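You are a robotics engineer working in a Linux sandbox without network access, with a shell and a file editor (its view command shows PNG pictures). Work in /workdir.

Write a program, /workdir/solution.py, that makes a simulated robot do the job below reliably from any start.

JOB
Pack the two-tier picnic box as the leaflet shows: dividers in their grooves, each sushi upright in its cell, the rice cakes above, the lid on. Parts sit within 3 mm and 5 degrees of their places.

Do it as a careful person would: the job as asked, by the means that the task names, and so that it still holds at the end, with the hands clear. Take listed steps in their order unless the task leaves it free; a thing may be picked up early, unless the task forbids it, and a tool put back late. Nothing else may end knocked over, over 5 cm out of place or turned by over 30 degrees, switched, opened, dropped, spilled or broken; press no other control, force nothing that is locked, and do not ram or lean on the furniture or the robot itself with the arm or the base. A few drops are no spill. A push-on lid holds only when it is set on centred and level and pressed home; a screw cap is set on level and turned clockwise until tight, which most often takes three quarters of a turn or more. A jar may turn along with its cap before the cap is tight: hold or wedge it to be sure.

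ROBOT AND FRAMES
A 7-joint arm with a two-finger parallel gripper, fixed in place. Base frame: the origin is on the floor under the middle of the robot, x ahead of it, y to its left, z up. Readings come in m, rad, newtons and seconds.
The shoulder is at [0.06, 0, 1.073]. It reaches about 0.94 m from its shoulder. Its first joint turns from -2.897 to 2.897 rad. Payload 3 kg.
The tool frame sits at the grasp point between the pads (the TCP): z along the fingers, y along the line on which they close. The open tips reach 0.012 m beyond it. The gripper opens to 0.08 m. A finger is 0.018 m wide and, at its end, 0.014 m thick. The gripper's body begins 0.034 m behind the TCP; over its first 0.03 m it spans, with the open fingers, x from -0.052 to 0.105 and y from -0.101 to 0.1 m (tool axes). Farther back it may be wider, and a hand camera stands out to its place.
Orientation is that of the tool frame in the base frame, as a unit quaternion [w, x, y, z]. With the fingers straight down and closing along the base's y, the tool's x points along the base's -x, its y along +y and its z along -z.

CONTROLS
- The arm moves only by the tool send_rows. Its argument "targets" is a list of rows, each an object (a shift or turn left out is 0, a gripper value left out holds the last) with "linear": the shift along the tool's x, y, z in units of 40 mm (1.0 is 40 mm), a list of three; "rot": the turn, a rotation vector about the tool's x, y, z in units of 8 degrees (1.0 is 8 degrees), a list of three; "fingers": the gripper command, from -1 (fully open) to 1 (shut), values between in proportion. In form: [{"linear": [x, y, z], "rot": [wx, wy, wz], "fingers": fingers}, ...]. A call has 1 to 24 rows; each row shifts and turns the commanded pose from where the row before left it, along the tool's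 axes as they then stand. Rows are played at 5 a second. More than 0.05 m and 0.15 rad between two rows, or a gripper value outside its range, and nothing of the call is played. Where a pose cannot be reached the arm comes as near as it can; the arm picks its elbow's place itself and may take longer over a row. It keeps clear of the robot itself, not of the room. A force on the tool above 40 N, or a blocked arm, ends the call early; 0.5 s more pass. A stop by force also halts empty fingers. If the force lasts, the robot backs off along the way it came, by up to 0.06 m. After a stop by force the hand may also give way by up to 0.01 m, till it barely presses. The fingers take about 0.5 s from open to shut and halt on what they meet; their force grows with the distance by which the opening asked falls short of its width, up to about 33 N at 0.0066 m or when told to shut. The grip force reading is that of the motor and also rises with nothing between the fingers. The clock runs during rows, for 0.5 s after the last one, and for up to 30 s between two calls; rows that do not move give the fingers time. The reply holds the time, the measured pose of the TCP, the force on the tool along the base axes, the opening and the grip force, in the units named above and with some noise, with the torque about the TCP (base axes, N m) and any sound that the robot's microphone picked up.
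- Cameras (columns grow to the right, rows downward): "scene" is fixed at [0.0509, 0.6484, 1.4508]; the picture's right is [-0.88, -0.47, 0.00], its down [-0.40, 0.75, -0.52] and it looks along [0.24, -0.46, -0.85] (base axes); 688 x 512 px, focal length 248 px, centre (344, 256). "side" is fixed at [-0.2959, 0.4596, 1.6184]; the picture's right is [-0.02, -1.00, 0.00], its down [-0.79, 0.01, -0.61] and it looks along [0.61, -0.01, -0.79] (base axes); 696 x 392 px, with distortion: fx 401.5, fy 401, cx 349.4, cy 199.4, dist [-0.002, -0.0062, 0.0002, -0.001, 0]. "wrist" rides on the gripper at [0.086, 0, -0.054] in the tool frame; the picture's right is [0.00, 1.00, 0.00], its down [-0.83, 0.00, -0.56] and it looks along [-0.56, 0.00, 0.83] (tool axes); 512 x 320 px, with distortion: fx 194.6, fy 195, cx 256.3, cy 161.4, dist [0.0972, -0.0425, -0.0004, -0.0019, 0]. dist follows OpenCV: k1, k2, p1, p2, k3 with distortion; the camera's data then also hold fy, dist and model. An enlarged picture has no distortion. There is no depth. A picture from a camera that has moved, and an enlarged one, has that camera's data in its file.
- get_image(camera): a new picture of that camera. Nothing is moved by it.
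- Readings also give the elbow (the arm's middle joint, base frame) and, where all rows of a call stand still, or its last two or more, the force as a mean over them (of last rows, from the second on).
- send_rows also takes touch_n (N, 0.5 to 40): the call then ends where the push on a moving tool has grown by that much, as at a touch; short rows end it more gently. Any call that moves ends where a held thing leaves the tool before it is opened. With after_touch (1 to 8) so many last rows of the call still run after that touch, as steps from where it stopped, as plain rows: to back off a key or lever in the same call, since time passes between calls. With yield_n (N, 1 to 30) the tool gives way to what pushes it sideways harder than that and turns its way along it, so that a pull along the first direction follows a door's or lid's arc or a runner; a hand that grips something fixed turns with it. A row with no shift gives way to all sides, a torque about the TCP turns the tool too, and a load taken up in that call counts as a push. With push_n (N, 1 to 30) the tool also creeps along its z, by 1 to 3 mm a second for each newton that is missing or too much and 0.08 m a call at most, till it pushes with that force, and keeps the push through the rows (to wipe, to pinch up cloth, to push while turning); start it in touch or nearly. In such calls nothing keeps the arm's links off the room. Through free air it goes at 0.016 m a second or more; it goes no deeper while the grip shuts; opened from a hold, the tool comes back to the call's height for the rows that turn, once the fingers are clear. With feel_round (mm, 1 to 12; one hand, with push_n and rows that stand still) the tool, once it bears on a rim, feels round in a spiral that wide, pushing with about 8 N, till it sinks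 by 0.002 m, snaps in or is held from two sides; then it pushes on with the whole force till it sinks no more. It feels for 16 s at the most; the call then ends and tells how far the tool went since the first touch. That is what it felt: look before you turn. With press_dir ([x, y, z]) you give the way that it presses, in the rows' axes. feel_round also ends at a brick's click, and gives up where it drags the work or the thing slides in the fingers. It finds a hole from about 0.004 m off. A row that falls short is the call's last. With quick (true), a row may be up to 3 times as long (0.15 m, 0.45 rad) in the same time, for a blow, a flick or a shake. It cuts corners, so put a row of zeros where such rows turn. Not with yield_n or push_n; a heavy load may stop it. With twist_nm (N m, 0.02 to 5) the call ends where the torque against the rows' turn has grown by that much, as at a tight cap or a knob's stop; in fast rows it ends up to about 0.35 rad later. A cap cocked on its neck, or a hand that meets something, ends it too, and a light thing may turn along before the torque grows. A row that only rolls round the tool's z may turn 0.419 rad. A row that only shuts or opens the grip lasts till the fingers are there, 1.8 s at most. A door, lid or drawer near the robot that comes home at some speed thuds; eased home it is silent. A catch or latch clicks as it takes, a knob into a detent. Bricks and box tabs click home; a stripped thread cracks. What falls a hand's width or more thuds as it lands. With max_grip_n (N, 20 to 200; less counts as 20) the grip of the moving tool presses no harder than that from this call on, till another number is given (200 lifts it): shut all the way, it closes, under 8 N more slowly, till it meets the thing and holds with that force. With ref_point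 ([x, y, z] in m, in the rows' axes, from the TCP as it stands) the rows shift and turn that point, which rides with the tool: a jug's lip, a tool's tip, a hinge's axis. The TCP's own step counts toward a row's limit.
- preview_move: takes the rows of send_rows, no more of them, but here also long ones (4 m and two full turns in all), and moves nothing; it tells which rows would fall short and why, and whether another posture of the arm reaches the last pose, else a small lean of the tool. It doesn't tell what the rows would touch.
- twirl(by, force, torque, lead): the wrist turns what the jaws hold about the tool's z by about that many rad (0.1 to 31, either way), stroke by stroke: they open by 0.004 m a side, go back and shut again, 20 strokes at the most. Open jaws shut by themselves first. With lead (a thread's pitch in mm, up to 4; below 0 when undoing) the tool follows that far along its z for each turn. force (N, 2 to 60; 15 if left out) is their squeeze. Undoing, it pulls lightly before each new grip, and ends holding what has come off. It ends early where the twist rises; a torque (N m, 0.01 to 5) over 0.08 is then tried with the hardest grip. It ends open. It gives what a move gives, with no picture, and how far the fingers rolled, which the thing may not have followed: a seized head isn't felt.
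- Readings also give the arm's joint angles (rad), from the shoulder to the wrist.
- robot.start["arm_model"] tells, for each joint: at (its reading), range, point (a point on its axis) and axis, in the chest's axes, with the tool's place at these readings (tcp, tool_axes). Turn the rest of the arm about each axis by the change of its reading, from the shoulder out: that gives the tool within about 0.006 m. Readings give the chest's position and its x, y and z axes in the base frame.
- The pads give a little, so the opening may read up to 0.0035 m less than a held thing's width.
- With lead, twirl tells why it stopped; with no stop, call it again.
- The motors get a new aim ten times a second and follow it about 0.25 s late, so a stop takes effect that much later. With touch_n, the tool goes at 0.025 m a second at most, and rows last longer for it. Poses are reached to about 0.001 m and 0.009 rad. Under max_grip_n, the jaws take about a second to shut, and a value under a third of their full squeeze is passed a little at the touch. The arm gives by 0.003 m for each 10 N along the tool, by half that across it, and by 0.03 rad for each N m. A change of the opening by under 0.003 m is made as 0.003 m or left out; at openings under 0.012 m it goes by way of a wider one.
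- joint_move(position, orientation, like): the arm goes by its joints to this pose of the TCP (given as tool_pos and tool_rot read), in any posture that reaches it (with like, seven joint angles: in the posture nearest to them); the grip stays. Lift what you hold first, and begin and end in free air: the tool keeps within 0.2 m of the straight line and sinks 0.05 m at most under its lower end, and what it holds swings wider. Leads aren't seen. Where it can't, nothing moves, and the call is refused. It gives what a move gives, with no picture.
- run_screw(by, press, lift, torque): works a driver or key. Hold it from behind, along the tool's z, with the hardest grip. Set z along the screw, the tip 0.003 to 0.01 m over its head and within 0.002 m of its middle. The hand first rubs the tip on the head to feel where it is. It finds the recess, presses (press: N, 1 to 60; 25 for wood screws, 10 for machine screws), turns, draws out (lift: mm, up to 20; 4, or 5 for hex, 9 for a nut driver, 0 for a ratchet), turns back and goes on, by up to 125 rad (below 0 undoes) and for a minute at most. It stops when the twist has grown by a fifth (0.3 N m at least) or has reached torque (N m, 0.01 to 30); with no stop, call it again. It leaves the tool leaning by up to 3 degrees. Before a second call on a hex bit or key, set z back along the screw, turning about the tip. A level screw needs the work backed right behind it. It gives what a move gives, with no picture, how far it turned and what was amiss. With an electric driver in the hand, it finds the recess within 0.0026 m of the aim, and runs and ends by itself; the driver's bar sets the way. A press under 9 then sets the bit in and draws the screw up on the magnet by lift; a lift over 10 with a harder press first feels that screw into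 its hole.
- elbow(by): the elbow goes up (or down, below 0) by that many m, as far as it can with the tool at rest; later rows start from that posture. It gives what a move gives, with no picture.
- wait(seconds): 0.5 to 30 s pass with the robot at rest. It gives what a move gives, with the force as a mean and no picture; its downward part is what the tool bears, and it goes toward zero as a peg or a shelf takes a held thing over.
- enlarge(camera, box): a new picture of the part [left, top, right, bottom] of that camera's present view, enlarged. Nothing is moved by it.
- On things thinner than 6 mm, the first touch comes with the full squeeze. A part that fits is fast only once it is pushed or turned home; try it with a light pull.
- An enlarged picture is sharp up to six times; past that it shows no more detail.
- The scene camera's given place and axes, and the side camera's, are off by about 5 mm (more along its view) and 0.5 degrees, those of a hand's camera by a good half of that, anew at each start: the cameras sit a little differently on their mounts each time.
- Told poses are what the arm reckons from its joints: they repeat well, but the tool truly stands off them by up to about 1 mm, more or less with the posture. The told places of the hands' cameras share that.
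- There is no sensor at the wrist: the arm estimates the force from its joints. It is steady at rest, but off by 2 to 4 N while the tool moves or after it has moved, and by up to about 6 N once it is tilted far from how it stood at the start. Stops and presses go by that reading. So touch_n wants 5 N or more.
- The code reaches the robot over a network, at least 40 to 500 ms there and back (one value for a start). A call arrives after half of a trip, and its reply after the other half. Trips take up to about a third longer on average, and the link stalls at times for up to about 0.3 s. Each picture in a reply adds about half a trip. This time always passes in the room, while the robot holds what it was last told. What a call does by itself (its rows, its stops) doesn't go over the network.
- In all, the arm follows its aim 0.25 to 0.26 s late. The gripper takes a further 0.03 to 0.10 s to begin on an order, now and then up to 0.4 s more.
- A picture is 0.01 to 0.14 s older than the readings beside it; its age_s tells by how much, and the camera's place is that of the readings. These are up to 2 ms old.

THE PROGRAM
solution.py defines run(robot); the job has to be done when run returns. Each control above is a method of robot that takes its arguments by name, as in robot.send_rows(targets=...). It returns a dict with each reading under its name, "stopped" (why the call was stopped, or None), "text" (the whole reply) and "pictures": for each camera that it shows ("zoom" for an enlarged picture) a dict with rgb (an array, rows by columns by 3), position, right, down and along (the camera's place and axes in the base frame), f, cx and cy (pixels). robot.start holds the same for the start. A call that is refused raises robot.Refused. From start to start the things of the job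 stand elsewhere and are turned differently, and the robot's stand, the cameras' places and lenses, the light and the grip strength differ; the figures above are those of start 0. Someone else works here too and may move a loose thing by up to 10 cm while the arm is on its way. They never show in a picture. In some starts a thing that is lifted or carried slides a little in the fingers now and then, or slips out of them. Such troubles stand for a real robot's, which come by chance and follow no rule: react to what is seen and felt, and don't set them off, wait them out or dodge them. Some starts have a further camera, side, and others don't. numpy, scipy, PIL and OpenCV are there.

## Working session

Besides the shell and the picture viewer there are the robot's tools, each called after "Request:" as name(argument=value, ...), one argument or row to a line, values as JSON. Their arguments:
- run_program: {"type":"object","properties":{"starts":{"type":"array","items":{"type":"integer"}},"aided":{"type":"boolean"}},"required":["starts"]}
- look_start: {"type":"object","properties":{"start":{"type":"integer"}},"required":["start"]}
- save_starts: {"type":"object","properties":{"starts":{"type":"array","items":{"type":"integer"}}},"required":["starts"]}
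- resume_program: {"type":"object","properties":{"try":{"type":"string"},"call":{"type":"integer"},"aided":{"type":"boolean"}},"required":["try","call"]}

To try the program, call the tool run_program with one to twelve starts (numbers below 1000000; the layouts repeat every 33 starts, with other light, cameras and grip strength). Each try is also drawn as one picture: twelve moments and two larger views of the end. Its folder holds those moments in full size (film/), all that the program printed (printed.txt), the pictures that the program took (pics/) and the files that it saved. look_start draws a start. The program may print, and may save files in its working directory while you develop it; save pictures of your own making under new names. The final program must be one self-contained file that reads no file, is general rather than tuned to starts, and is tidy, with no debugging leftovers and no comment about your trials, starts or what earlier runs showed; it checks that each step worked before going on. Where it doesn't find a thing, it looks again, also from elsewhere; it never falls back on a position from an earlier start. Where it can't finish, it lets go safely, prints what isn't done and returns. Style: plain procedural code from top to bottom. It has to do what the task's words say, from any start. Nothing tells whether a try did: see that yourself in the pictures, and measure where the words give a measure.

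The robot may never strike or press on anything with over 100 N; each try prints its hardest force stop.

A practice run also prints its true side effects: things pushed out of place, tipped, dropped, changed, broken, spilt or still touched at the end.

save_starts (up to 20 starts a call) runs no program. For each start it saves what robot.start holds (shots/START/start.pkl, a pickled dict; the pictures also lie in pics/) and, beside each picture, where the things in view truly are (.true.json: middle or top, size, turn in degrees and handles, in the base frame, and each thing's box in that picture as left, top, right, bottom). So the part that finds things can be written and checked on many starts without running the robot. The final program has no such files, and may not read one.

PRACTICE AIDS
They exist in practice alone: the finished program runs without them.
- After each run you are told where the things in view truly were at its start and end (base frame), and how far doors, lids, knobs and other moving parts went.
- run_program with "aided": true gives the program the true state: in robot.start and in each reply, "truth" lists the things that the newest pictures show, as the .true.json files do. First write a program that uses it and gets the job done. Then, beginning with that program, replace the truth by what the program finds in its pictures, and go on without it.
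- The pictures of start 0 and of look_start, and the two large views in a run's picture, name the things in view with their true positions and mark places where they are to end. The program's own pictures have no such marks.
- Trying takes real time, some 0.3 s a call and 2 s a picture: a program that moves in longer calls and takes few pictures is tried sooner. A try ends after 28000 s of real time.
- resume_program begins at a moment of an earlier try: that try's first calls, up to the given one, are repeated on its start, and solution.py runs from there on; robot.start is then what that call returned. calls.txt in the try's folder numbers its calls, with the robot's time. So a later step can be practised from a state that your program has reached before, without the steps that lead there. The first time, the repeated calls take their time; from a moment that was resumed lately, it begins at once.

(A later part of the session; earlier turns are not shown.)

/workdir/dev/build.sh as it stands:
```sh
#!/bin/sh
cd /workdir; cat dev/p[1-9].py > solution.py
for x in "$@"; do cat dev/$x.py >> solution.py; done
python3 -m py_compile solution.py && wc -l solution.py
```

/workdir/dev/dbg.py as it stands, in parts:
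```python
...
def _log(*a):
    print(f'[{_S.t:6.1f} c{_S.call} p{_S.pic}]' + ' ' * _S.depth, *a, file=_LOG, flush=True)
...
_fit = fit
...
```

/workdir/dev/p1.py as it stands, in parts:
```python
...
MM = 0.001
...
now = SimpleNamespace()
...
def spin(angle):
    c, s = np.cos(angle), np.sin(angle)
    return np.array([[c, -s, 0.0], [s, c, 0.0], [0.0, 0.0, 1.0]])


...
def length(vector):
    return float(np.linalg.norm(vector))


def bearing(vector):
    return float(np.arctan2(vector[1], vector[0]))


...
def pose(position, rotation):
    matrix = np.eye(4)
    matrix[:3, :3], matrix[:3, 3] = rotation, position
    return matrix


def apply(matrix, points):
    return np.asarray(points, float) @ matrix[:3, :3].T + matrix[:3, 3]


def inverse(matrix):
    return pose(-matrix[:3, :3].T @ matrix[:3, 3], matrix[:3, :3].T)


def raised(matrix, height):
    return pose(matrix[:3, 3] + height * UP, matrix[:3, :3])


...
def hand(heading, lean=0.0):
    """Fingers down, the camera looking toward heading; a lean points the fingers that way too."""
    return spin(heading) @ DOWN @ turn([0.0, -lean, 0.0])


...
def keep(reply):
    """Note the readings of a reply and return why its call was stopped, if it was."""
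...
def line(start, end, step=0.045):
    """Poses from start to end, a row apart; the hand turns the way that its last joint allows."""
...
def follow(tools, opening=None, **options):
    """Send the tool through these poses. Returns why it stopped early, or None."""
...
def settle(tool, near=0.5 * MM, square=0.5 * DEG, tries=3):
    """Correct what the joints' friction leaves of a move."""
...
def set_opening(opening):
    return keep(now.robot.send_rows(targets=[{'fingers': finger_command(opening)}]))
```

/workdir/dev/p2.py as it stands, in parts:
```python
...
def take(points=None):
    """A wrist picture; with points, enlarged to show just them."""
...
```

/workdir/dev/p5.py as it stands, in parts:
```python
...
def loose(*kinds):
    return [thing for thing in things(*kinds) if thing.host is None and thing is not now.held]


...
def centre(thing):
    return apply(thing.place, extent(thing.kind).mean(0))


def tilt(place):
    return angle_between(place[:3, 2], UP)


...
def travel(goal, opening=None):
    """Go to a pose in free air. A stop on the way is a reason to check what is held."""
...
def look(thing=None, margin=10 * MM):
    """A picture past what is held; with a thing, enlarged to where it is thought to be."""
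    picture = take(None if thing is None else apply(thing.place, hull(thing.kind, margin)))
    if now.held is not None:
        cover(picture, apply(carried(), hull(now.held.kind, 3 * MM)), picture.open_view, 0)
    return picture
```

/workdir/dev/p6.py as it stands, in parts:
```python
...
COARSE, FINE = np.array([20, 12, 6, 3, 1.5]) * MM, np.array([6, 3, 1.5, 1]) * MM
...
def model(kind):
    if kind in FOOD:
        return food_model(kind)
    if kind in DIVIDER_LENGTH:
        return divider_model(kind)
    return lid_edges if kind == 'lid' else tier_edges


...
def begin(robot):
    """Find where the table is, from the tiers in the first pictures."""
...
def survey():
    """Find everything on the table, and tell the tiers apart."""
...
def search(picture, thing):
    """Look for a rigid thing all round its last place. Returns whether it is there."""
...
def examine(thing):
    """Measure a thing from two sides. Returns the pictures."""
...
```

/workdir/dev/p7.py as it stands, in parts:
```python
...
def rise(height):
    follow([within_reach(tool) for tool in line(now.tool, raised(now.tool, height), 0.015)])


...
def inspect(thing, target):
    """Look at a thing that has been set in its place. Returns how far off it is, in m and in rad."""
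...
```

Request:
run_program(
  starts=[16,8,42,6],
  aided=true,
)

```text
start 16: the program ran to its end; ended at 170 s after 98 calls; force stops 0; side effects: none; picture: runs/020_start16/film.png
truly, at the start (base frame, m): lower tier middle [0.654, 0.442, 0.767], turned -45.0 degrees; upper tier middle [0.87, 0.279, 0.765], turned -39.0 degrees; picnic box lid middle [0.512, 0.629, 0.754], turned 33.0 degrees; long notched divider middle [0.569, 0.356, 0.756], turned -45.0 degrees; long notched divider middle [0.549, 0.336, 0.756], turned -45.0 degrees; short notched divider middle [0.529, 0.317, 0.756], turned -45.0 degrees; short notched divider middle [0.509, 0.297, 0.756], turned -45.0 degrees; plain divider middle [0.489, 0.277, 0.756], turned -45.0 degrees; salmon sushi middle [0.177, 0.63, 0.756], turned -155.0 degrees; salmon sushi middle [0.329, 0.394, 0.754], turned -41.0 degrees; tuna sushi middle [0.189, 0.677, 0.754], turned -64.0 degrees; tuna sushi middle [0.306, 0.603, 0.764], turned -27.0 degrees; egg sushi middle [0.318, 0.741, 0.754], turned 178.0 degrees; egg sushi middle [0.295, 0.453, 0.754], turned -145.0 degrees; cucumber roll middle [0.399, 0.362, 0.759], turned 17.0 degrees; cucumber roll middle [0.248, 0.715, 0.753], turned -10.0 degrees
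truly, at the end (base frame, m): lower tier middle [0.654, 0.441, 0.767], turned -45.0 degrees; upper tier middle [0.87, 0.279, 0.765], turned -39.0 degrees; picnic box lid middle [0.512, 0.629, 0.754], turned 33.0 degrees; long notched divider middle [0.673, 0.459, 0.762], turned -45.0 degrees; long notched divider middle [0.593, 0.382, 0.754], turned -45.0 degrees; short notched divider middle [0.529, 0.317, 0.756], turned -45.0 degrees; short notched divider middle [0.509, 0.297, 0.756], turned -45.0 degrees; plain divider middle [0.489, 0.277, 0.756], turned -45.0 degrees; salmon sushi middle [0.177, 0.63, 0.756], turned -155.0 degrees; salmon sushi middle [0.329, 0.394, 0.754], turned -41.0 degrees; tuna sushi middle [0.189, 0.677, 0.754], turned -64.0 degrees; tuna sushi middle [0.306, 0.603, 0.764], turned -27.0 degrees; egg sushi middle [0.318, 0.741, 0.754], turned 178.0 degrees; egg sushi middle [0.295, 0.453, 0.754], turned -145.0 degrees; cucumber roll middle [0.399, 0.362, 0.759], turned 17.0 degrees; cucumber roll middle [0.248, 0.715, 0.753], turned -10.0 degrees
Trying again: the long piece is not in the fingers.
Trying again: the lower tier cannot be brought within reach.
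Trying again: the lower tier cannot be brought within reach.
Trying again: the lower tier cannot be brought within reach.
Trying again: the lower tier cannot be brought within reach.
Trying again: the lower tier cannot be brought within reach.
Stopped: the lower tier cannot be brought within reach. Not packed: long, short, short, tuna, tuna, salmon, salmon, plum, cucumber, cucumber, egg, egg, upper, plain, pink, pink, green, green, lid.

start 8: the program ran to its end; ended at 1115 s after 685 calls; force stops 0; side effects: none; picture: runs/020_start8/film.png
truly, at the start (base frame, m): lower tier middle [0.689, 0.407, 0.767], turned -45.0 degrees; upper tier middle [0.908, 0.241, 0.765], turned 147.0 degrees; picnic box lid middle [0.569, 0.59, 0.754], turned 48.0 degrees; long notched divider middle [0.604, 0.321, 0.756], turned -45.0 degrees; long notched divider middle [0.584, 0.301, 0.756], turned -45.0 degrees; short notched divider middle [0.564, 0.281, 0.756], turned -45.0 degrees; short notched divider middle [0.544, 0.262, 0.756], turned -45.0 degrees; plain divider middle [0.525, 0.242, 0.756], turned -45.0 degrees; salmon sushi middle [0.514, 0.751, 0.754], turned 93.0 degrees; salmon sushi middle [0.386, 0.557, 0.764], turned -159.0 degrees; tuna sushi middle [0.215, 0.583, 0.754], turned 6.0 degrees; tuna sushi middle [0.482, 0.377, 0.764], turned 49.0 degrees; egg sushi middle [0.514, 0.424, 0.764], turned -165.0 degrees; egg sushi middle [0.413, 0.414, 0.764], turned 25.0 degrees; cucumber roll middle [0.399, 0.327, 0.753], turned 61.0 degrees; cucumber roll middle [0.302, 0.571, 0.763], turned -76.0 degrees
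truly, at the end (base frame, m): lower tier middle [0.689, 0.406, 0.767], turned -45.0 degrees; upper tier middle [0.69, 0.405, 0.814], turned 135.0 degrees; picnic box lid middle [0.69, 0.405, 0.85], turned -45.0 degrees; long notched divider middle [0.671, 0.387, 0.762], turned -45.0 degrees; long notched divider middle [0.708, 0.424, 0.762], turned -45.0 degrees; short notched divider middle [0.711, 0.385, 0.762], turned 45.0 degrees; short notched divider middle [0.668, 0.427, 0.762], turned 45.0 degrees; plain divider middle [0.691, 0.406, 0.809], turned 45.0 degrees; salmon sushi middle [0.694, 0.327, 0.764], turned 136.0 degrees; salmon sushi middle [0.682, 0.484, 0.764], turned 71.0 degrees; tuna sushi middle [0.765, 0.396, 0.764], turned -35.0 degrees; tuna sushi middle [0.609, 0.41, 0.764], turned 60.0 degrees; egg sushi middle [0.651, 0.368, 0.764], turned -98.0 degrees; egg sushi middle [0.728, 0.441, 0.764], turned 54.0 degrees; cucumber roll middle [0.646, 0.447, 0.763], turned 59.0 degrees; cucumber roll middle [0.731, 0.361, 0.763], turned -110.0 degrees
Trying again: the salmon piece is not in the fingers.
Trying again: the plum piece is not where it was.
Trying again: the cucumber piece is not where it was.
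Trying again: the cucumber piece is not where it was.

start 42: the program ran to its end; ended at 579 s after 389 calls; force stops 0; side effects: none; picture: runs/020_start42/film.png
truly, at the start (base frame, m): lower tier middle [0.583, 0.3, 0.767], turned -45.0 degrees; upper tier middle [0.793, 0.154, 0.765], turned -44.0 degrees; picnic box lid middle [0.417, 0.488, 0.754], turned -47.0 degrees; long notched divider middle [0.498, 0.215, 0.756], turned -45.0 degrees; long notched divider middle [0.478, 0.195, 0.756], turned -45.0 degrees; short notched divider middle [0.458, 0.175, 0.756], turned -45.0 degrees; short notched divider middle [0.438, 0.155, 0.756], turned -45.0 degrees; plain divider middle [0.419, 0.136, 0.756], turned -45.0 degrees; salmon sushi middle [0.307, 0.598, 0.754], turned 50.0 degrees; salmon sushi middle [0.144, 0.537, 0.754], turned -29.0 degrees; tuna sushi middle [0.388, 0.33, 0.764], turned -78.0 degrees; tuna sushi middle [0.204, 0.318, 0.754], turned 44.0 degrees; egg sushi middle [0.248, 0.481, 0.764], turned -165.0 degrees; egg sushi middle [0.286, 0.229, 0.754], turned -164.0 degrees; cucumber roll middle [0.3, 0.416, 0.763], turned 30.0 degrees; cucumber roll middle [0.134, 0.38, 0.753], turned 104.0 degrees
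truly, at the end (base frame, m): lower tier middle [0.584, 0.3, 0.767], turned -45.0 degrees; upper tier middle [0.793, 0.154, 0.765], turned -44.0 degrees; picnic box lid middle [0.417, 0.488, 0.754], turned -47.0 degrees; long notched divider middle [0.565, 0.282, 0.762], turned -45.0 degrees; long notched divider middle [0.602, 0.319, 0.762], turned -45.0 degrees; short notched divider middle [0.605, 0.279, 0.762], turned 45.0 degrees; short notched divider middle [0.563, 0.322, 0.762], turned 45.0 degrees; plain divider middle [0.419, 0.136, 0.756], turned -45.0 degrees; salmon sushi middle [0.59, 0.22, 0.764], turned 149.0 degrees; salmon sushi middle [0.579, 0.38, 0.764], turned 174.0 degrees; tuna sushi middle [0.667, 0.295, 0.764], turned -102.0 degrees; tuna sushi middle [0.504, 0.306, 0.764], turned 27.0 degrees; egg sushi middle [0.248, 0.481, 0.764], turned -165.0 degrees; egg sushi middle [0.286, 0.229, 0.754], turned -164.0 degrees; cucumber roll middle [0.3, 0.416, 0.763], turned 30.0 degrees; cucumber roll middle [0.134, 0.38, 0.753], turned 104.0 degrees
Trying again: the plum piece is not in the fingers.
Trying again: the plum piece is not where it was.
Trying again: no plum piece is to be seen.
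Trying again: no plum piece is to be seen.
Trying again: no plum piece is to be seen.
Stopped: no plum piece is to be seen. Not packed: plum, cucumber, cucumber, egg, egg, upper, plain, pink, pink, green, green, lid.

start 6: the program ran to its end; ended at 1074 s after 739 calls; force stops 0; side effects: none; picture: runs/020_start6/film.png
truly, at the start (base frame, m): lower tier middle [0.643, 0.528, 0.767], turned 42.0 degrees; upper tier middle [0.778, 0.361, 0.765], turned -137.0 degrees; picnic box lid middle [0.456, 0.679, 0.754], turned -46.0 degrees; long notched divider middle [0.533, 0.392, 0.756], turned -45.0 degrees; long notched divider middle [0.513, 0.372, 0.756], turned -45.0 degrees; short notched divider middle [0.494, 0.352, 0.756], turned -45.0 degrees; short notched divider middle [0.474, 0.332, 0.756], turned -45.0 degrees; plain divider middle [0.454, 0.313, 0.756], turned -45.0 degrees; salmon sushi middle [0.286, 0.64, 0.764], turned -163.0 degrees; salmon sushi middle [0.199, 0.534, 0.754], turned 75.0 degrees; tuna sushi middle [0.349, 0.562, 0.764], turned -109.0 degrees; tuna sushi middle [0.402, 0.465, 0.764], turned 0.0 degrees; egg sushi middle [0.134, 0.652, 0.754], turned 31.0 degrees; egg sushi middle [0.369, 0.812, 0.754], turned -77.0 degrees; cucumber roll middle [0.357, 0.405, 0.759], turned 14.0 degrees; cucumber roll middle [0.253, 0.795, 0.753], turned 109.0 degrees
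truly, at the end (base frame, m): lower tier middle [0.619, 0.506, 0.767], turned 33.0 degrees; upper tier middle [0.618, 0.506, 0.814], turned -147.0 degrees; picnic box lid middle [0.618, 0.505, 0.85], turned -147.0 degrees; long notched divider middle [0.604, 0.528, 0.762], turned 33.0 degrees; long notched divider middle [0.633, 0.484, 0.762], turned -147.0 degrees; short notched divider middle [0.593, 0.49, 0.762], turned -57.0 degrees; short notched divider middle [0.644, 0.523, 0.762], turned -57.0 degrees; plain divider middle [0.617, 0.506, 0.809], turned -57.0 degrees; salmon sushi middle [0.54, 0.515, 0.764], turned 167.0 degrees; salmon sushi middle [0.693, 0.493, 0.764], turned -4.0 degrees; tuna sushi middle [0.598, 0.433, 0.764], turned -17.0 degrees; tuna sushi middle [0.641, 0.585, 0.764], turned 61.0 degrees; egg sushi middle [0.647, 0.462, 0.764], turned -87.0 degrees; egg sushi middle [0.59, 0.547, 0.764], turned -8.0 degrees; cucumber roll middle [0.668, 0.538, 0.763], turned -154.0 degrees; cucumber roll middle [0.567, 0.471, 0.763], turned 74.0 degrees
Trying again: the pink piece is not where it was.
Trying again: the pink piece is not where it was.
```

```bash
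cd /workdir && awk '/====/{f=1} f' runs/020_start16/log.txt | cut -c1-200 | head -42; echo; grep -n -B9 -A6 "not in the fingers" runs/020_start42/log.txt | cut -c1-200 | head -24
```

```text
[ 105.7 c60 p30] pack ==================== ('long', 'lower', 0, 26, 8, 0)
[ 105.7 c60 p30]  plan -> 0.3 lean 0 at [-3.5  0.  24. ] worldlean 0 (0.0s)
[ 105.7 c60 p30]  plan -> 0.2 lean 0 at [-3.5  0.  24. ] worldlean 0 (0.0s)
[ 105.7 c60 p30]  plan -> 0.1 lean 0 at [ 8.5  0.  24. ] worldlean 0 (0.0s)
[ 105.7 c60 p30]  plan -> 0.1 lean 0 at [ 8.5  0.  24. ] worldlean 0 (0.0s)
[ 108.9 c62 p31]   fit examine long share 0.84 d[ 0.3 -0.2  0. ] r[-0. -0.  0.] ERR[-2.   0.8 -1.8] tilt0 dyaw-0.2
[ 108.9 c62 p31]  plan -> 0.3 lean 0 at [-3.5  0.  24. ] worldlean 0 (0.0s)
[ 113.8 c64 p32]   fit pick long share 0.99 d[ 0. -0.  0.] r[ 0.  0. -0.] ERR[-2.   0.8 -1.8] tilt0 dyaw-0.2
[ 113.8 c64 p32]   fit pick long share 0.91 d[1.3 0.  0. ] r[ 0. -0.  0.] ERR[-1.1 -0.1 -1.8] tilt0 dyaw-0.2
[ 122.5 c72 p33]   fit check_grip long share 0.98 d[-0.   0.1  0. ] r[-0.  -0.  -0.1] ERR[-0.7 -0.6 -1.8] tilt0 dyaw-0.4
[ 122.5 c72 p33]  pick -> opening 3.4 squeeze 24.9 (0.1s)
[ 124.6 c73 p33]    STOP send_rows 11 {} stopped in row 7: the held thing left the tool; the commanded pose is now the measured one F [-0.7 -2.3  1.7]
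[ 124.6 c74 p34]    fit check_grip long share 0.00 d[0. 0. 0.] r[0. 0. 0.] ERR[25.3 24.4 61.7] tilt0 dyaw-0.4
[ 124.6 c74 p34]    travel TROUBLE the long piece is not in the fingers
[ 124.6 c74 p34]   set_down TROUBLE the long piece is not in the fingers
[ 124.6 c74 p34]  pack TROUBLE the long piece is not in the fingers
[ 124.6 c74 p34] pack ==================== ('long', 'lower', 0, 26, 8, 0)
[ 124.6 c74 p34]  plan -> 0.0 lean 0 at [-3.5  0.  24. ] worldlean 0 (0.0s)
[ 124.6 c74 p34]  plan -> 3.2 lean 0 at [-3.5  0.  24. ] worldlean 0 (0.0s)
[ 124.6 c74 p34]  plan -> 0.1 lean 0 at [ 8.5  0.  24. ] worldlean 0 (0.0s)
[ 124.6 c74 p34]  plan -> 0.1 lean 0 at [ 8.5  0.  24. ] worldlean 0 (0.0s)
[ 129.5 c76 p35]   fit examine long share 0.83 d[ 0.4 -0.4  0. ] r[-0. -0.  0.] ERR[-2.2  0.7 -1.8] tilt0 dyaw-0.2
[ 129.5 c76 p35]  plan -> 0.3 lean 0 at [-3.5  0.  24. ] worldlean 0 (0.0s)
[ 134.4 c78 p36]   fit pick long share 0.99 d[ 0. -0.  0.] r[ 0. -0.  0.] ERR[-2.2  0.7 -1.8] tilt0 dyaw-0.2
[ 134.4 c78 p36]   fit pick long share 0.89 d[ 1.3 -0.   0. ] r[0. 0. 0.] ERR[-1.4 -0.2 -1.8] tilt0 dyaw-0.2
[ 140.5 c83 p37]   fit check_grip long share 0.99 d[-0. -0. -0.] r[-0.  -0.   0.1] ERR[-0.8 -1.2 -2. ] tilt0 dyaw-0.1
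[ 140.5 c83 p37]  pick -> opening 3.4 squeeze 24.2 (0.1s)
[ 143.6 c85 p38]   fit refit lower share 0.85 d[0.6 0.2 0. ] r[-0.   0.  -0.2] ERR[-1.4 -0.9 -0.9] tilt0 dyaw-0.4
[ 145.0 c87 p39]   fit check_grip long share 0.82 d[-0.  0.  0.] r[-0.   0.   0.1] ERR[-0.1 -0.7 -1.6] tilt0 dyaw0.5
[ 145.0 c88 p40]   fit match_end long share 1.00 d[-1.  0. -0.] r[ 0. -0. -0.] ERR[-0.8  0.  -1.7] tilt0 dyaw0.5
[ 145.0 c88 p40]   fit match_end lower share 1.00 d[-0.2  0.   0. ] r[-0. -0.  0.] ERR[-1.5 -0.8 -0.9] tilt0 dyaw-0.4
[ 154.4 c92 p40]   STOP send_rows 11 {'touch_n': 10} stopped in row 11: the force on the tool changed by as much as was asked; the commanded pose now lies on the r F [-0.5 -1.2  0.8]
[ 154.4 c92 p40]   let_go long rel lower [ 0.3 26.4  7.1] y-0.1 t0.3 F[-0.5 -1.2  0.8] open 3.4 sq 25.2
[ 162.9 c97 p41]   fit refit lower share 0.84 d[-0.2 -0.9  0. ] r[-0.   0.   0.3] ERR[-2.3 -0.3 -0.9] tilt0 dyaw-0.1
[ 162.9 c97 p41]   fit inspect long share 0.93 d[0.  0.7 0. ] r[-0.   0.  -0.4] ERR[-2.4  0.5 -1.1] tilt0 dyaw-0.5
[ 162.9 c97 p41]  inspect -> [0.  0.7 0. ] y-0.4 t0.0 share 0.93 (0.1s)
[ 162.9 c97 p41] pack ==================== ('long', 'lower', 0, -26, 8, 0)
[ 162.9 c97 p41]  plan -> inf  (0.0s)
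[ 162.9 c97 p41]  pack TROUBLE the lower tier cannot be brought within reach
[ 162.9 c97 p41] pack ==================== ('long', 'lower', 0, -26, 8, 0)
[ 162.9 c97 p41]  plan -> inf  (0.0s)
[ 162.9 c97 p41]  pack TROUBLE the lower tier cannot be brought within reach

168-[ 418.9 c278 p89]  plan -> 2.3 lean 0 at [ 0.  0. 28.] worldlean 0 (0.2s)
169-[ 421.1 c280 p90]   fit pick plum share 0.92 d[-0. -0. -0.] r[ 0. -0.  0.] 
170-[ 421.1 c280 p90]   fit pick plum share 0.82 d[-0.  -0.1 -0.1] r[ 0. -0.  0.] 
171-[ 427.0 c285 p90]   close_softly -> 31.3 1.2 (0.0s)
172-[ 428.6 c287 p91]   fit check_grip plum share 0.82 d[ 0.4  0.  -0.2] r[-0.   0.1  0. ] 
173-[ 428.6 c287 p91]  pick -> opening 31.3 squeeze 1.0 (0.2s)
174-[ 434.0 c288 p91]    STOP send_rows 24 {} stopped in row 24: the held thing left the tool; the commanded pose is now the measured one F [-3.  -0.3  0.1]
175-[ 434.0 c288 p91]    SOUND heard: thud
176-[ 434.0 c289 p92]    fit check_grip plum share 0.00 d[-9.2  0.2  5.8] r[-0.  -1.7 -0. ] 
177:[ 434.0 c289 p92]    travel TROUBLE the plum piece is not in the fingers
178:[ 434.0 c289 p92]   set_down TROUBLE the plum piece is not in the fingers
179:[ 434.0 c289 p92]  pack TROUBLE the plum piece is not in the fingers
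180-[ 434.0 c289 p92] pack ==================== ('plum', 'lower', 0, 0, 8, 0)
181-[ 442.8 c294 p95]   fit_food -> plum 0.14 [527.1 346.9 745.8] y-44.6 t89.7  (0.7s)
182-[ 442.8 c295 p96]   examine TROUBLE the plum piece is not where it was
183-[ 442.8 c295 p96]  pack TROUBLE the plum piece is not where it was
184-[ 442.8 c295 p96] pack ==================== ('plum', 'lower', 0, 0, 8, 0)
185-[ 487.8 c326 p111]  pack TROUBLE no plum piece is to be seen
```

```bash
cd /workdir && grep -h "POSTURE\|SHORT" runs/020_start*/log.txt | cut -c1-200 | head -20; grep -B8 -A3 "check_grip.*salmon.*share 0.[0-3]" runs/020_start8/log.txt | cut -c1-200; grep -h "fit_food.*\(plum\|cucumber\)" runs/020_start8/log.txt | cut -c1-200;  grep -h "fit_food.*\(pink\)" runs/020_start6/log.txt | cut -c1-200
```

```text
[  55.9 c29 p14]   POSTURE elbow [ 0.3 -0.  -0.9  2.1 -0.   1.   0. ] [ 0.3 -0.  -0.9  2.1 -0.   1.   0. ]
[  55.9 c29 p14]   SHORT , approached as far as the arm can: row 1 chest position: [0.0001, -0.0, 1.073] chest axes: [[1.0, 0.0, 0.0], [0.0, 1.0, 0.0], [0.
[ 598.0 c410 p124]    POSTURE elbow [ 0.7  0.9  0.8  1.8 -0.8  0.9 -2.5] [ 1.1  0.7  0.4  1.8 -0.4  0.7 -2.8]
[ 598.0 c410 p124]    SHORT , approached as far as the arm can: row 1 chest position: [0.0001, 0.0002, 1.0727] chest axes: [[1.0, 0.0, 0.0], [0.0, 1.0, 0.0], 
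[ 998.7 c693 p201]    POSTURE elbow [ 0.9 -0.1 -1.1  2.2 -0.1  1.   0.1] [ 0.9 -0.1 -1.1  2.2 -0.1  1.   0.1]
[ 998.7 c693 p201]    SHORT , approached as far as the arm can: row 1 chest position: [0.0002, 0.0002, 1.0727] chest axes: [[1.0, 0.0, -0.0001], [0.0, 1.0, 0.
[1003.2 c696 p202]    POSTURE elbow [ 1.1 -0.  -0.9  2.2 -0.   1.   0. ] [ 1.1 -0.  -0.9  2.2 -0.   1.   0. ]
[1003.2 c696 p202]    SHORT , approached as far as the arm can: row 1 chest position: [0.0002, 0.0002, 1.0727] chest axes: [[1.0, 0.0, -0.0001], [0.0, 1.0, 0.
[1032.7 c715 p211]    POSTURE elbow [ 0.5  0.5 -0.9  1.6  0.4  1.2 -0.3] [ 0.2  0.4 -0.5  1.6  0.2  1.2 -0.1]
[1032.7 c715 p211]    SHORT , approached as far as the arm can: row 1 chest position: [0.0001, 0.0002, 1.0727] chest axes: [[1.0, 0.0, 0.0], [0.0, 1.0, 0.0], 
[ 307.1 c180 p62]    POSTURE elbow [ 0.5  0.7  0.8  2.  -0.8  0.8 -2.1] [ 1.1  0.5  0.2  2.  -0.2  0.6 -2.5]
[ 307.1 c180 p62]    SHORT , approached as far as the arm can: row 1 chest position: [0.0001, -0.0001, 1.0729] chest axes: [[1.0, 0.0001, 0.0], [-0.0001, 1.0
[ 471.6 c282 p88]    POSTURE elbow [ 0.1  0.5  0.8  2.4 -2.5  0.4 -0.9] [ 0.4  0.4  0.6  2.4 -2.6  0.3 -0.6]
[ 471.6 c282 p88]    SHORT , approached as far as the arm can: row 1 chest position: [0.0001, -0.0001, 1.0729] chest axes: [[1.0, 0.0, 0.0], [0.0, 1.0, 0.0],
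[ 346.4 c209 p68]  inspect -> [-0.5 -5.2  0. ] y-127.9 t0.5 share 0.70 (0.1s)
[ 346.4 c209 p68] pack ==================== ('salmon', 'lower', -60, 52, 8, 0)
[ 357.9 c215 p71]   fit_food -> salmon 0.89 [386.  555.7 750. ] y-0.0 t0.0 ERR[-0.  -1.3  0.1] tilt0 (0.6s)
[ 357.9 c215 p71]  plan -> 5.6 lean 6 at [-4.8  0.  21.5] worldlean 6 (4.5s)
[ 364.8 c217 p72]   fit pick salmon share 0.99 d[0. 0. 0.] r[-0.  0. -0.] ERR[-0.  -1.3  0.1] tilt0
[ 364.8 c217 p72]   fit pick salmon share 0.77 d[-0.1  0.4  0.4] r[-0.  0. -0.] ERR[-0.3 -1.1  0.4] tilt0
[ 370.8 c221 p72]    STOP send_rows 1 {} stopped in row 1: the held thing left the tool; the commanded pose is now the measured one F [ 0.7  0.7 -1.8]
[ 372.0 c222 p72]   close_softly -> 25.3 14.1 (0.0s)
[ 373.8 c224 p73]   fit check_grip salmon share 0.00 d[0. 0. 0.] r[0. 0. 0.] ERR[-0.1 -0.3 35.1] tilt0
[ 373.8 c224 p73]   pick TROUBLE the salmon piece is not in the fingers
[ 373.8 c224 p73]  pack TROUBLE the salmon piece is not in the fingers
[ 373.8 c224 p73] pack ==================== ('salmon', 'lower', -60, 52, 8, 0)
[ 534.7 c320 p101]   fit_food -> plum 0.75 [428.7 483.2 749.7] y0.0 t0.0  (0.8s)
[ 579.7 c351 p110]   fit_food -> cucumber 0.79 [397.9 324.5 739.8] y0.0 t0.0 ERR[-1.1 -2.5  0.6] tilt0 (0.7s)
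[ 625.6 c382 p119]   fit_food -> cucumber 0.78 [301.4 569.2 749.9] y0.0 t2.0 ERR[-0.3 -2.2  0.7] tilt0 (0.6s)
[ 640.2 c392 p124]   fit_food -> cucumber 0.86 [376.3 516.2 750.1] y0.0 t0.0 ERR[ 0.3 -1.8  0.9] tilt0 (0.6s)
[ 770.5 c530 p156]   fit_food -> pink 0.68 [544.2 189.3 746.2] y-7.5 t24.9  (0.5s)
[ 821.8 c564 p165]   fit_food -> pink 0.77 [631.5 180.9 747.5] y-1.7 t20.1  (0.5s)
[ 836.5 c574 p170]   fit_food -> pink 0.80 [637.6 236.2 749.2] y0.0 t0.0  (0.5s)
```

```bash
cd /workdir && cat > dev/sm.py <<'E'
# sm.py RUN... : one line per placing
import sys,re
for run in sys.argv[1:]:
    print('##',run); cur={}
    for l in open(f'/workdir/runs/{run}/log.txt'):
        b=l[l.index(']')+1:].strip() if l.startswith('[') else l.strip()
        if b.startswith('pack ='): cur={'c':re.search(r'c\d+ p\d+',l).group(0)}
        elif b.startswith('plan ->'): cur['plan']=re.sub(r' at .*worldlean','/',b[8:]).split('(')[0].replace('lean ','').replace('/ ','/')
        elif b.startswith('fit check_grip'):
            m=re.search(r'share (\S+) d(\[.*?\]) r(\[.*?\])',b); d=m.group(2)[1:-1].split(); r=m.group(3)[1:-1].split(); cur['grip']=cur.get('grip','')+f' {m.group(1)[1:]}({d[0]},{d[2]},{r[1]})'
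        elif b.startswith('fit refit') and 'let' not in cur: cur['tier']=re.search(r'ERR\[.*?\]',b).group(0)[3:] if 'ERR' in b else ''
        elif b.startswith('let_go'): cur['let']=b.split()[1]+re.search(r'\[.*?\] y\S+ t\S+',b).group(0)
        elif b.startswith('fit inspect'): cur['err']=re.search(r'ERR\[.*?\]',b).group(0) if 'ERR' in b else ''
        elif b.startswith('inspect ->'):
            if not re.match('long|short|plain',cur.get('let','')): print(re.sub(r'\s+',' ',f"{cur.get('c')} {cur.get('let')} |{cur.get('plan')}|{cur.get('grip')} T{cur.get('tier')} => {b[11:b.index(' y')]} {b.split('share')[1].split()[0]} {cur.get('err')}").replace('[ ','['))
        elif b.startswith('pack TROUBLE') or 'Traceback' in b: print('   ',l[:120].strip())
E
python3 dev/sm.py 020_start8 020_start6 020_start42 | grep -v "no plum"
```

```text
## 020_start8
c144 p50 tuna[-59.7 -52.7 25.6] y52.3 t0.1 |5.6 6/6 | .75(-0.6,-0.7,3.4) .80(-1.6,-0.6,4.8) T[-0.2 -1.7 -0.1] => [0.7 -1.3 -0. ] 0.69 ERR[0. -0.6 0. ]
c173 p59 tuna[59.8 51.7 23.3] y-127.9 t0.5 |5.7 12/12 | .73(-0.6,0.9,-1.1) .77(-2.6,-1.2,6.2) T[0.2 -3. -0.1] => [-0.5 -5.2 0. ] 0.70 ERR[-0.3 -2.3 0.1]
    [ 373.8 c224 p73]  pack TROUBLE the salmon piece is not in the fingers
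c224 p73 salmon[-59.9 52. 23.8] y128.0 t0.3 |5.7 6/6 | .66(-0.2,0.4,0.4) .79(-0.4,0.3,1.1) T[-0.6 -1.6 -0. ] => [-0.2 -2.1 0. ] 0.79 ERR[-1.1 -2.7 0. ]
c257 p82 salmon[59.5 -51.1 24.6] y127.9 t0.3 |5.6 6/6 | .93(-1.4,-2.9,3.) .85(0.1,2.9,-2.) .92(-0.,0.3,0.8) .89(-0.8,0.2,2.6) TNone => [-1.3 0.3 0. ] 0.66 ERR[-1.2 -1.5 0.1]
    [ 527.3 c315 p98]  pack TROUBLE the plum piece is not where it was
c315 p98 plum[-0.1 0.1 16.5] y0.1 t0.1 |2.3 0/0 | .87(1.8,-0.6,-0.8) .87(1.8,-0.6,-0.8) T[0.2 -2.4 -0. ] => [1. -0.5 -0. ] 0.71 
c345 p107 cucumber[-60. -0.4 18.1] y-168.0 t0.3 |2.3 0/0 | .79(1.5,0.7,-2.3) .72(0.8,0.8,-1.6) T[-0.9 -2.4 -0.1] => [-0.1 -1.8 0. ] 0.80 ERR[-1.1 -2.3 0.7]
    [ 628.1 c384 p120]  pack TROUBLE the cucumber piece is not where it was
    [ 629.9 c386 p121]  pack TROUBLE the cucumber piece is not where it was
c386 p121 cucumber[60.2 -0.5 16.1] y-164.1 t0.1 |2.3 0/0 | .87(1.1,-0.1,-1.7) .93(0.9,-0.,-1.5) T[-0. -2.5 -0.2] => [1.2 -1.8 -0. ] 0.78 ERR[-0.7 -2.6 0.6]
c420 p130 egg[-0.3 51.9 23.2] y76.1 t0.2 |4.4 6/6 | .79(-0.4,-1.2,3.3) .60(-1.2,-1.7,2.) .58(-0.,0.1,0.3) T[-0.4 -1.4 -0.1] => [3. 0.3 0. ] 0.77 ERR[-0.7 -2. -0. ]
c455 p140 egg[0.2 -52.2 23.6] y84.2 t0.1 |3.9 0/0 | .67(-1.3,-0.9,3.) .86(-1.5,0.1,1.4) T[-0.1 -1.8 -0.1] => [-0.1 -0.9 0. ] 0.81 ERR[0.2 -0.6 0.1]
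c484 p149 upper[0.3 1.2 47.2] y-0.2 t0.3 |1.8 18/18 | .93(-0.2,-0.,-0.1) .95(0.1,0.1,-0.) T[-0.4 -2.1 -0. ] => [0.1 -0.2 -0. ] 1.00 ERR[-1.5 -1.3 -0. ]
c536 p163 pink[-45.2 37.1 17.8] y-151.9 t0.1 |8.0 24/1 | .90(1.9,0.,-3.3) .61(0.7,-0.2,-0.4) T[-0.2 -2.1 -0.1] => [-0.1 -0. 0. ] 0.71 
c566 p172 pink[-45. -37. 8.4] y-131.9 t0.3 |0.3 6/1 | .44(-0.6,-4.1,10.7) .81(0.4,3.1,-5.1) T[-0.4 -2.7 -0.2] => [1.6 0.7 -0. ] 0.85 
c598 p181 green[44.4 36.8 8.9] y47.7 t0.3 |0.3 6/6 | .94(0.3,-0.2,0.5) .85(-0.5,-1.2,3.2) T[0.2 -1.5 -0.2] => [1.2 -4.9 -0. ] 0.52 
c629 p190 green[45.3 -36.8 8.9] y131.7 t0.5 |1.7 12/12 | .90(0.5,-1.,0.6) .94(-0.2,-0.3,0.7) T[-0.6 -2.5 -0.2] => [1.2 -4.4 0. ] 0.62 
c659 p199 lid[-0.5 -0.3 46.7] y0.0 t0.3 |0.1 0/0 | .75(0.9,-0.4,0.1) .79(0.2,0.,0.1) T[0.4 -2. -0.1] => [-0.8 -0.7 -0. ] 0.78 ERR[-0.6 -0.9 -0.1]
## 020_start6
c174 p57 tuna[-59.7 -51.9 25.1] y-131.6 t0.3 |6.3 12/12 | .91(0.3,-2.5,6.6) .87(0.5,-0.5,0.9) .98(0.5,0.1,-1.) T[-1.1 0.2 -1. ] => [-2. -2.4 -0. ] 0.71 ERR[-1.5 -0.1 -0.9]
c210 p67 tuna[60.4 52.7 20.2] y-128.0 t0.2 |5.6 6/6 | .63(-0.3,-2.1,4.7) .79(-0.7,0.8,0.) T[-1.4 0.5 -1. ] => [-2.5 -1.9 -0. ] 0.78 ERR[-0.7 -0.6 -0.9]
c244 p76 salmon[-59.5 52.6 25.1] y-48.4 t0.1 |6.0 12/12 | .98(-1.6,0.,-0.2) .83(-2.8,0.1,2.2) T[-0.7 -1.4 -1. ] => [5.4 -0.8 -0. ] 0.51 ERR[-1. -1.6 -0.9]
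c276 p85 salmon[60.2 -52.2 23.7] y128.2 t0.1 |5.5 6/6 | .89(-0.9,-1.,4.7) .79(-0.6,0.3,1.9) T[-0.5 -0.8 -1.1] => [-0.3 2.1 -0. ] 0.76 ERR[0.2 -1.8 -1. ]
c307 p94 plum[-0.2 0.3 15.6] y-56.0 t0.2 |2.3 0/0 | .66(0.6,-2.4,0.1) .93(0.7,0.1,-1.1) T[-1.3 -0.5 -1. ] => [0. 1.2 -0. ] 0.70 
c339 p103 cucumber[-60.3 -0.1 19.2] y-167.7 t0.2 |3.5 12/10 | .90(-0.3,-1.5,0.3) .84(-0.1,-1.8,1.3) T[-0.7 -0.5 -0.9] => [0.7 0.3 -0. ] 0.82 ERR[-0.3 -0.6 -0.2]
c372 p112 cucumber[60.1 0.2 17.8] y-176.1 t0.1 |3.6 12/12 | .80(1.8,-0.7,-2.1) .92(1.5,-1.1,0.1) T[-0.7 -0.7 -1. ] => [1.4 0.5 -0. ] 0.84 ERR[0.3 -0.1 -0.1]
c403 p121 egg[-0.3 51.4 23.5] y-79.9 t0.4 |3.9 0/0 | .60(-0.9,-0.9,2.1) .81(-1.1,-1.3,3.2) T[-1.8 -0.8 -0.9] => [0.2 -0.2 0. ] 0.82 ERR[-0.6 0.2 -0.8]
c437 p130 egg[0.4 -51.8 25.8] y100.3 t0.5 |8.2 32/32 | .92(-1.3,-2.1,2.1) .94(-0.4,1.9,-0.6) T[-0.3 -2.1 -1. ] => [0.5 1.7 -0. ] 0.77 ERR[0.2 -1.1 -0.9]
c469 p139 upper[-1. 0.6 45.9] y179.8 t0.4 |0.3 0/0 | .98(0.2,-1.,-0.2) .94(0.1,-0.2,0.2) T[-1.4 -0.5 -1. ] => [-0.1 1.2 0. ] 1.00 ERR[0.4 -0.5 -1. ]
c524 p153 pink[-44.8 36.6 7.4] y-48.0 t0.1 |3.4 6/19 | .65(-1.4,-3.2,6.3) .85(0.2,1.,-1.9) T[-1.3 -1.4 -1. ] => [2.2 -0.4 0. ] 0.81 
    [ 825.0 c566 p166]  pack TROUBLE the pink piece is not where it was
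    [ 827.7 c568 p167]  pack TROUBLE the pink piece is not where it was
c568 p167 pink[-45.7 -37.3 8.4] y-132.0 t0.1 |0.7 6/6 | .00(-0.7,-1.3,1.1) .92(-1.1,-0.8,0.5) T[-0.6 -0.2 -1. ] => [0.4 -1.2 -0. ] 0.77 
c602 p176 green[45.4 37.8 8.9] y-132.2 t0.3 |0.4 6/6 | .90(0.,-2.3,0.9) .88(-0.2,0.3,-0.4) T[-1. -0.4 -1. ] => [3.5 1.8 -0. ] 0.74 
c637 p185 green[45. -35.9 8.5] y132.0 t0.6 |0.3 6/6 | .98(-0.2,-1.7,0.9) .96(-0.9,-2.6,1.1) T[-0.3 -1.2 -1.1] => [0.6 2.4 0. ] 0.68 
c672 p194 lid[-0.3 0.2 47.1] y180.0 t0.1 |0.6 0/0 | .59(-0.8,0.6,1.) .66(0.1,-3.7,1.4) T[-0.2 -0.7 -1. ] => [0.5 1.1 0. ] 0.90 ERR[0. -0.9 -1. ]
## 020_start42
c148 p50 tuna[-59.9 -51.9 24.9] y-128.1 t0.1 |5.5 6/6 | .84(0.5,-0.4,2.9) .63(0.3,-0.1,2.1) T[0. -0.2 -0.6] => [-0.6 -0.4 0. ] 0.87 ERR[0.2 0.9 -0.5]
c176 p59 tuna[59.4 52.5 23.9] y52.0 t0.4 |5.5 6/6 | .58(-0.2,-1.7,3.9) .89(0.2,-0.4,0.8) T[-0.2 -0.3 -0.5] => [2.8 4.2 0. ] 0.84 ERR[0.5 0.4 -0.4]
c207 p68 salmon[-59.1 51.7 25. ] y127.9 t0.3 |5.6 6/6 | .66(0.1,0.7,0.4) .84(-0.4,0.5,1.7) T[0.1 -0.4 -0.4] => [0.9 0.6 0. ] 0.81 ERR[0.4 -0.9 -0.3]
c241 p77 salmon[60.5 -52.2 25.1] y128.1 t0.3 |5.7 6/6 | .78(-1.2,-0.4,3.2) .86(-1.7,0.6,2.4) T[0.1 -0.9 -0.4] => [0.4 1.8 0. ] 0.28 ERR[1.5 1.6 -0.3]
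    [ 434.0 c289 p92]  pack TROUBLE the plum piece is not in the fingers
    [ 442.8 c295 p96]  pack TROUBLE the plum piece is not where it was
```

```bash
cd /workdir
cat > dev/x7.py <<'E'

def _where(th, T):
    follow(line(now.tool, raised(T, 0.04), 0.02), 0.04); settle(raised(T, 0.04))
    p = look(th); pl, sh = _fit([p], model(th.kind), th.place, [5 * MM, 5 * MM, 0, 0, 0, 0], np.r_[10 * MM, FINE])
    d = apply(inverse(th.place), pl[:3, 3]); th.place = pl; return np.round(d[:2] * 1e3, 1), round(sh, 2)
def _tz(th):
    take(); t = min((t for t in _S.truth if th.kind in t['name']), key=lambda t: length(np.array(t['centre']) - centre(th)))
    return round((t['centre'][2] - centre(th)[2]) * 1e3), t['tilt']
def _exp(robot):
    begin(robot); survey(); n = 0
    for th in sorted(loose('tuna', 'salmon', 'egg'), key=lambda t: abs(length((centre(t) - now.shoulder)[:2]) - 0.55))[:3]:
        examine(th)
        if tilt(th.place) > 0.1: continue
        th.place = pose(th.place[:3, 3], spin(bearing(centre(th) - now.shoulder)))
        tool = lambda h, dx=0, dy=0: th.place @ pose(np.array([dx, dy, h + 12]) * MM, hand(0))
        travel(raised(tool(25), 0.04), 0.04); _where(th, tool(25)); _log('EXP', th.kind, _tz(th)); s = 1
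        for mode, h, g in [[('lift', 25.2, 17), ('lift', 25.2, 13), ('lift', 24, 20), ('push', 25.2, 11), ('push', 25.2, 11), ('push', 26.2, 9), ('drag', 25.2, 17)],
                           [('lift', 23, 23), ('lift', 24, 16), ('drag', 25.2, 14), ('drag', 24, 20), ('push', 24.5, 12), ('push', 27, 7.5), ('top', 26, 0)],
                           [('lift', 25.2, 15), ('lift', 26, 12), ('drag', 25.2, 17), ('top', 25, 0), ('push', 25.2, 11), ('push', 26.2, 9), ('push', 26.2, 9)]][n]:
            s = -s; follow(line(now.tool, tool(h + 8), 0.02), 0.034 if mode != 'top' else 0.0); follow(line(now.tool, tool(h), 0.004)); settle(tool(h), 0.25 * MM); z = ''
            if mode == 'push':
                dy = s * (17 - g + 4); follow(line(now.tool, tool(h, 0, dy), 0.002)); settle(tool(h, 0, dy), 0.25 * MM); z = _tz(th); follow(line(now.tool, tool(h + 3, 0, dy - 3 * s), 0.002))
            elif mode == 'top':
                follow(line(now.tool, tool(h, 4 * s), 0.001)); z = _tz(th)
            else:
                set_opening(g * MM); keep(robot.wait(seconds=0.5)); z = f'{now.opening*1e3:.1f} {now.squeeze:.1f}'
                up = 4 if mode == 'lift' else 0
                follow(line(now.tool, tool(h + up), 0.002) + line(tool(h + up), tool(h + up, 4 * s), 0.002)); z += str(_tz(th))
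                follow(line(now.tool, tool(h, 4 * s), 0.002)); set_opening(0.034)
            rise(0.015); _log('EXP', mode, h, g, 4 * s, z, '->', *_where(th, tool(25)))
        n += 1; rise(0.05)
_run = _exp
E
dev/build.sh dbg x7
```

```text
1864 solution.py
```

Request:
run_program(
  starts=[9,13],
  aided=true,
)

```text
start 9: the program ran to its end; ended at 473 s after 398 calls; force stops 0; side effects: none; picture: runs/021_start9/film.png
truly, at the start (base frame, m): lower tier middle [0.583, 0.3, 0.767], turned -45.0 degrees; upper tier middle [0.793, 0.154, 0.765], turned -44.0 degrees; picnic box lid middle [0.417, 0.488, 0.754], turned -47.0 degrees; long notched divider middle [0.498, 0.215, 0.756], turned -45.0 degrees; long notched divider middle [0.478, 0.195, 0.756], turned -45.0 degrees; short notched divider middle [0.458, 0.175, 0.756], turned -45.0 degrees; short notched divider middle [0.438, 0.155, 0.756], turned -45.0 degrees; plain divider middle [0.419, 0.136, 0.756], turned -45.0 degrees; salmon sushi middle [0.307, 0.598, 0.754], turned 50.0 degrees; salmon sushi middle [0.144, 0.537, 0.754], turned -29.0 degrees; tuna sushi middle [0.388, 0.33, 0.764], turned -78.0 degrees; tuna sushi middle [0.204, 0.318, 0.754], turned 44.0 degrees; egg sushi middle [0.248, 0.481, 0.764], turned -165.0 degrees; egg sushi middle [0.286, 0.229, 0.754], turned -164.0 degrees; cucumber roll middle [0.3, 0.416, 0.763], turned 30.0 degrees; cucumber roll middle [0.134, 0.38, 0.753], turned 104.0 degrees
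truly, at the end (base frame, m): lower tier middle [0.583, 0.3, 0.767], turned -45.0 degrees; upper tier middle [0.793, 0.154, 0.765], turned -44.0 degrees; picnic box lid middle [0.417, 0.488, 0.754], turned -47.0 degrees; long notched divider middle [0.498, 0.215, 0.756], turned -45.0 degrees; long notched divider middle [0.478, 0.195, 0.756], turned -45.0 degrees; short notched divider middle [0.458, 0.175, 0.756], turned -45.0 degrees; short notched divider middle [0.438, 0.155, 0.756], turned -45.0 degrees; plain divider middle [0.419, 0.136, 0.756], turned -45.0 degrees; salmon sushi middle [0.307, 0.598, 0.754], turned 50.0 degrees; salmon sushi middle [0.132, 0.539, 0.754], turned -30.0 degrees; tuna sushi middle [0.391, 0.328, 0.764], turned -78.0 degrees; tuna sushi middle [0.204, 0.318, 0.754], turned 44.0 degrees; egg sushi middle [0.249, 0.48, 0.764], turned -166.0 degrees; egg sushi middle [0.286, 0.229, 0.754], turned -164.0 degrees; cucumber roll middle [0.3, 0.416, 0.763], turned 30.0 degrees; cucumber roll middle [0.134, 0.38, 0.753], turned 104.0 degrees

start 13: the program ran to its end; ended at 463 s after 398 calls; force stops 0; side effects: none; picture: runs/021_start13/film.png
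truly, at the start (base frame, m): lower tier middle [0.619, 0.336, 0.767], turned -45.0 degrees; upper tier middle [0.821, 0.166, 0.765], turned -44.0 degrees; picnic box lid middle [0.453, 0.523, 0.754], turned -47.0 degrees; long notched divider middle [0.533, 0.25, 0.756], turned -45.0 degrees; long notched divider middle [0.513, 0.23, 0.756], turned -45.0 degrees; short notched divider middle [0.494, 0.211, 0.756], turned -45.0 degrees; short notched divider middle [0.474, 0.191, 0.756], turned -45.0 degrees; plain divider middle [0.454, 0.171, 0.756], turned -45.0 degrees; salmon sushi middle [0.234, 0.638, 0.754], turned 150.0 degrees; salmon sushi middle [0.388, 0.397, 0.764], turned -165.0 degrees; tuna sushi middle [0.238, 0.37, 0.754], turned -125.0 degrees; tuna sushi middle [0.36, 0.326, 0.764], turned -88.0 degrees; egg sushi middle [0.41, 0.716, 0.754], turned -7.0 degrees; egg sushi middle [0.173, 0.584, 0.754], turned -149.0 degrees; cucumber roll middle [0.294, 0.502, 0.763], turned 65.0 degrees; cucumber roll middle [0.349, 0.238, 0.753], turned 178.0 degrees
truly, at the end (base frame, m): lower tier middle [0.619, 0.336, 0.767], turned -45.0 degrees; upper tier middle [0.821, 0.166, 0.765], turned -44.0 degrees; picnic box lid middle [0.453, 0.523, 0.754], turned -47.0 degrees; long notched divider middle [0.533, 0.25, 0.756], turned -45.0 degrees; long notched divider middle [0.513, 0.23, 0.756], turned -45.0 degrees; short notched divider middle [0.494, 0.211, 0.756], turned -45.0 degrees; short notched divider middle [0.474, 0.191, 0.756], turned -45.0 degrees; plain divider middle [0.454, 0.171, 0.756], turned -45.0 degrees; salmon sushi middle [0.242, 0.64, 0.754], turned 149.0 degrees; salmon sushi middle [0.388, 0.395, 0.764], turned -163.0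 degrees; tuna sushi middle [0.238, 0.37, 0.754], turned -125.0 degrees; tuna sushi middle [0.36, 0.326, 0.764], turned -87.0 degrees; egg sushi middle [0.41, 0.716, 0.754], turned -7.0 degrees; egg sushi middle [0.181, 0.58, 0.754], turned -146.0 degrees; cucumber roll middle [0.294, 0.502, 0.763], turned 65.0 degrees; cucumber roll middle [0.349, 0.238, 0.753], turned 178.0 degrees
```

```bash
cd /workdir && for r in runs/021_*; do grep "EXP\|STOP\|Error\|TROUBLE" $r/log.txt | cut -c18-120; echo; done
```

```text
EXP salmon (0, 0)
EXP lift 25.2 17 -4 17.2 0.0(0, 0) -> [ 0.1 -2.4] 0.95
EXP lift 25.2 13 4 13.0 0.2(0, 0) -> [ 0.9 -0.5] 0.95
 EXP lift 24 20 -4 20.0 0.1(0, 0) -> [ 0.1 -0. ] 0.94
 EXP push 25.2 11 4 (0, 0) -> [-0.3  4.2] 0.94
 EXP push 25.2 11 -4 (0, 0) -> [-0.2 -4.7] 0.95
 EXP push 26.2 9 4 (0, 0) -> [-0.2  2.9] 0.94
 EXP drag 25.2 17 -4 17.0 0.2(0, 0) -> [-1.5 -0.1] 0.94
 EXP egg (0, 0)
 EXP lift 23 23 -4 21.2 1.3(0, 0) -> [ 0.5 -0.1] 0.94
 EXP lift 24 16 4 15.6 0.1(0, 0) -> [-0.8 -3. ] 0.95
 EXP drag 25.2 14 -4 13.8 0.0(-1, 1) -> [-2.2 -0.6] 0.95
 EXP drag 24 20 4 19.8 0.2(-2, 1) -> [2.  0.1] 0.94
 EXP push 24.5 12 -4 (0, 0) -> [-0.1 -5.4] 0.95
 EXP push 27 7.5 4 (0, 0) -> [0.  1.8] 0.95
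 EXP top 26 0 -4 (-1, 0) -> [-2.2 -0.4] 0.96
 EXP salmon (-1, 0)
 EXP lift 25.2 15 -4 15.0 0.0(-1, 0) -> [ 1.  -3.7] 0.95
 EXP lift 26 12 4 12.0 0.1(-1, 0) -> [0.1 0.8] 1.0
 EXP drag 25.2 17 -4 17.0 0.0(-1, 0) -> [-1.5  0.1] 0.96
 EXP top 25 0 4 (-2, 0) -> [ 4.8 -1. ] 0.96
 EXP push 25.2 11 -4 (-1, 0) -> [-0.4 -3.9] 0.97
 EXP push 26.2 9 4 (-1, 0) -> [0.5 2.2] 0.96
 EXP push 26.2 9 -4 (-1, 0) -> [ 0.1 -2.2] 0.96

EXP salmon (-1, 0)
EXP lift 25.2 17 -4 16.9 0.1(-1, 0) -> [0.2 4.7] 0.96
EXP lift 25.2 13 4 13.0 0.0(-1, 0) -> [0.8 3.4] 0.96
 EXP lift 24 20 -4 19.8 0.1(-1, 0) -> [0.4 0.5] 0.97
 EXP push 25.2 11 4 (-1, 0) -> [-0.4  2.8] 0.96
 EXP push 25.2 11 -4 (-1, 0) -> [-0.1 -1.3] 0.96
 EXP push 26.2 9 4 (-1, 0) -> [-0.5  1.2] 0.96
 EXP drag 25.2 17 -4 16.9 0.0(-2, 0) -> [-1.4  0.6] 0.96
 EXP egg (-1, 0)
 EXP lift 23 23 -4 23.1 0.1(-1, 0) -> [-0.2  0.3] 0.94
 EXP lift 24 16 4 16.3 0.0(-1, 0) -> [0.2 0.4] 0.94
 EXP drag 25.2 14 -4 14.3 0.0(-1, 0) -> [-1.2 -0.1] 0.94
 EXP drag 24 20 4 20.2 0.1(-2, 1) -> [1.7 0.8] 0.94
 EXP push 24.5 12 -4 (-1, 0) -> [-0.3 -3.6] 0.94
 EXP push 27 7.5 4 (-1, 0) -> [-0.5  1.4] 0.95
 EXP top 26 0 -4 (-2, 0) -> [-1.  -0.8] 0.94
 EXP tuna (-1, 0)
 EXP lift 25.2 15 -4 15.0 0.5(-1, 0) -> [ 0.6 -0.4] 0.95
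 EXP lift 26 12 4 12.1 0.0(-1, 0) -> [ 0.  -1.1] 0.95
 EXP drag 25.2 17 -4 16.9 0.0(-1, 0) -> [-1.7  0.7] 0.95
 EXP top 25 0 4 (-3, 0) -> [ 1.5 -0.6] 0.95
 EXP push 25.2 11 -4 (-1, 0) -> [-0.5 -2.2] 0.95
 EXP push 26.2 9 4 (-1, 0) -> [0.5 2.2] 0.95
 EXP push 26.2 9 -4 (-1, 2) -> [-0.2 -2. ] 0.95
```

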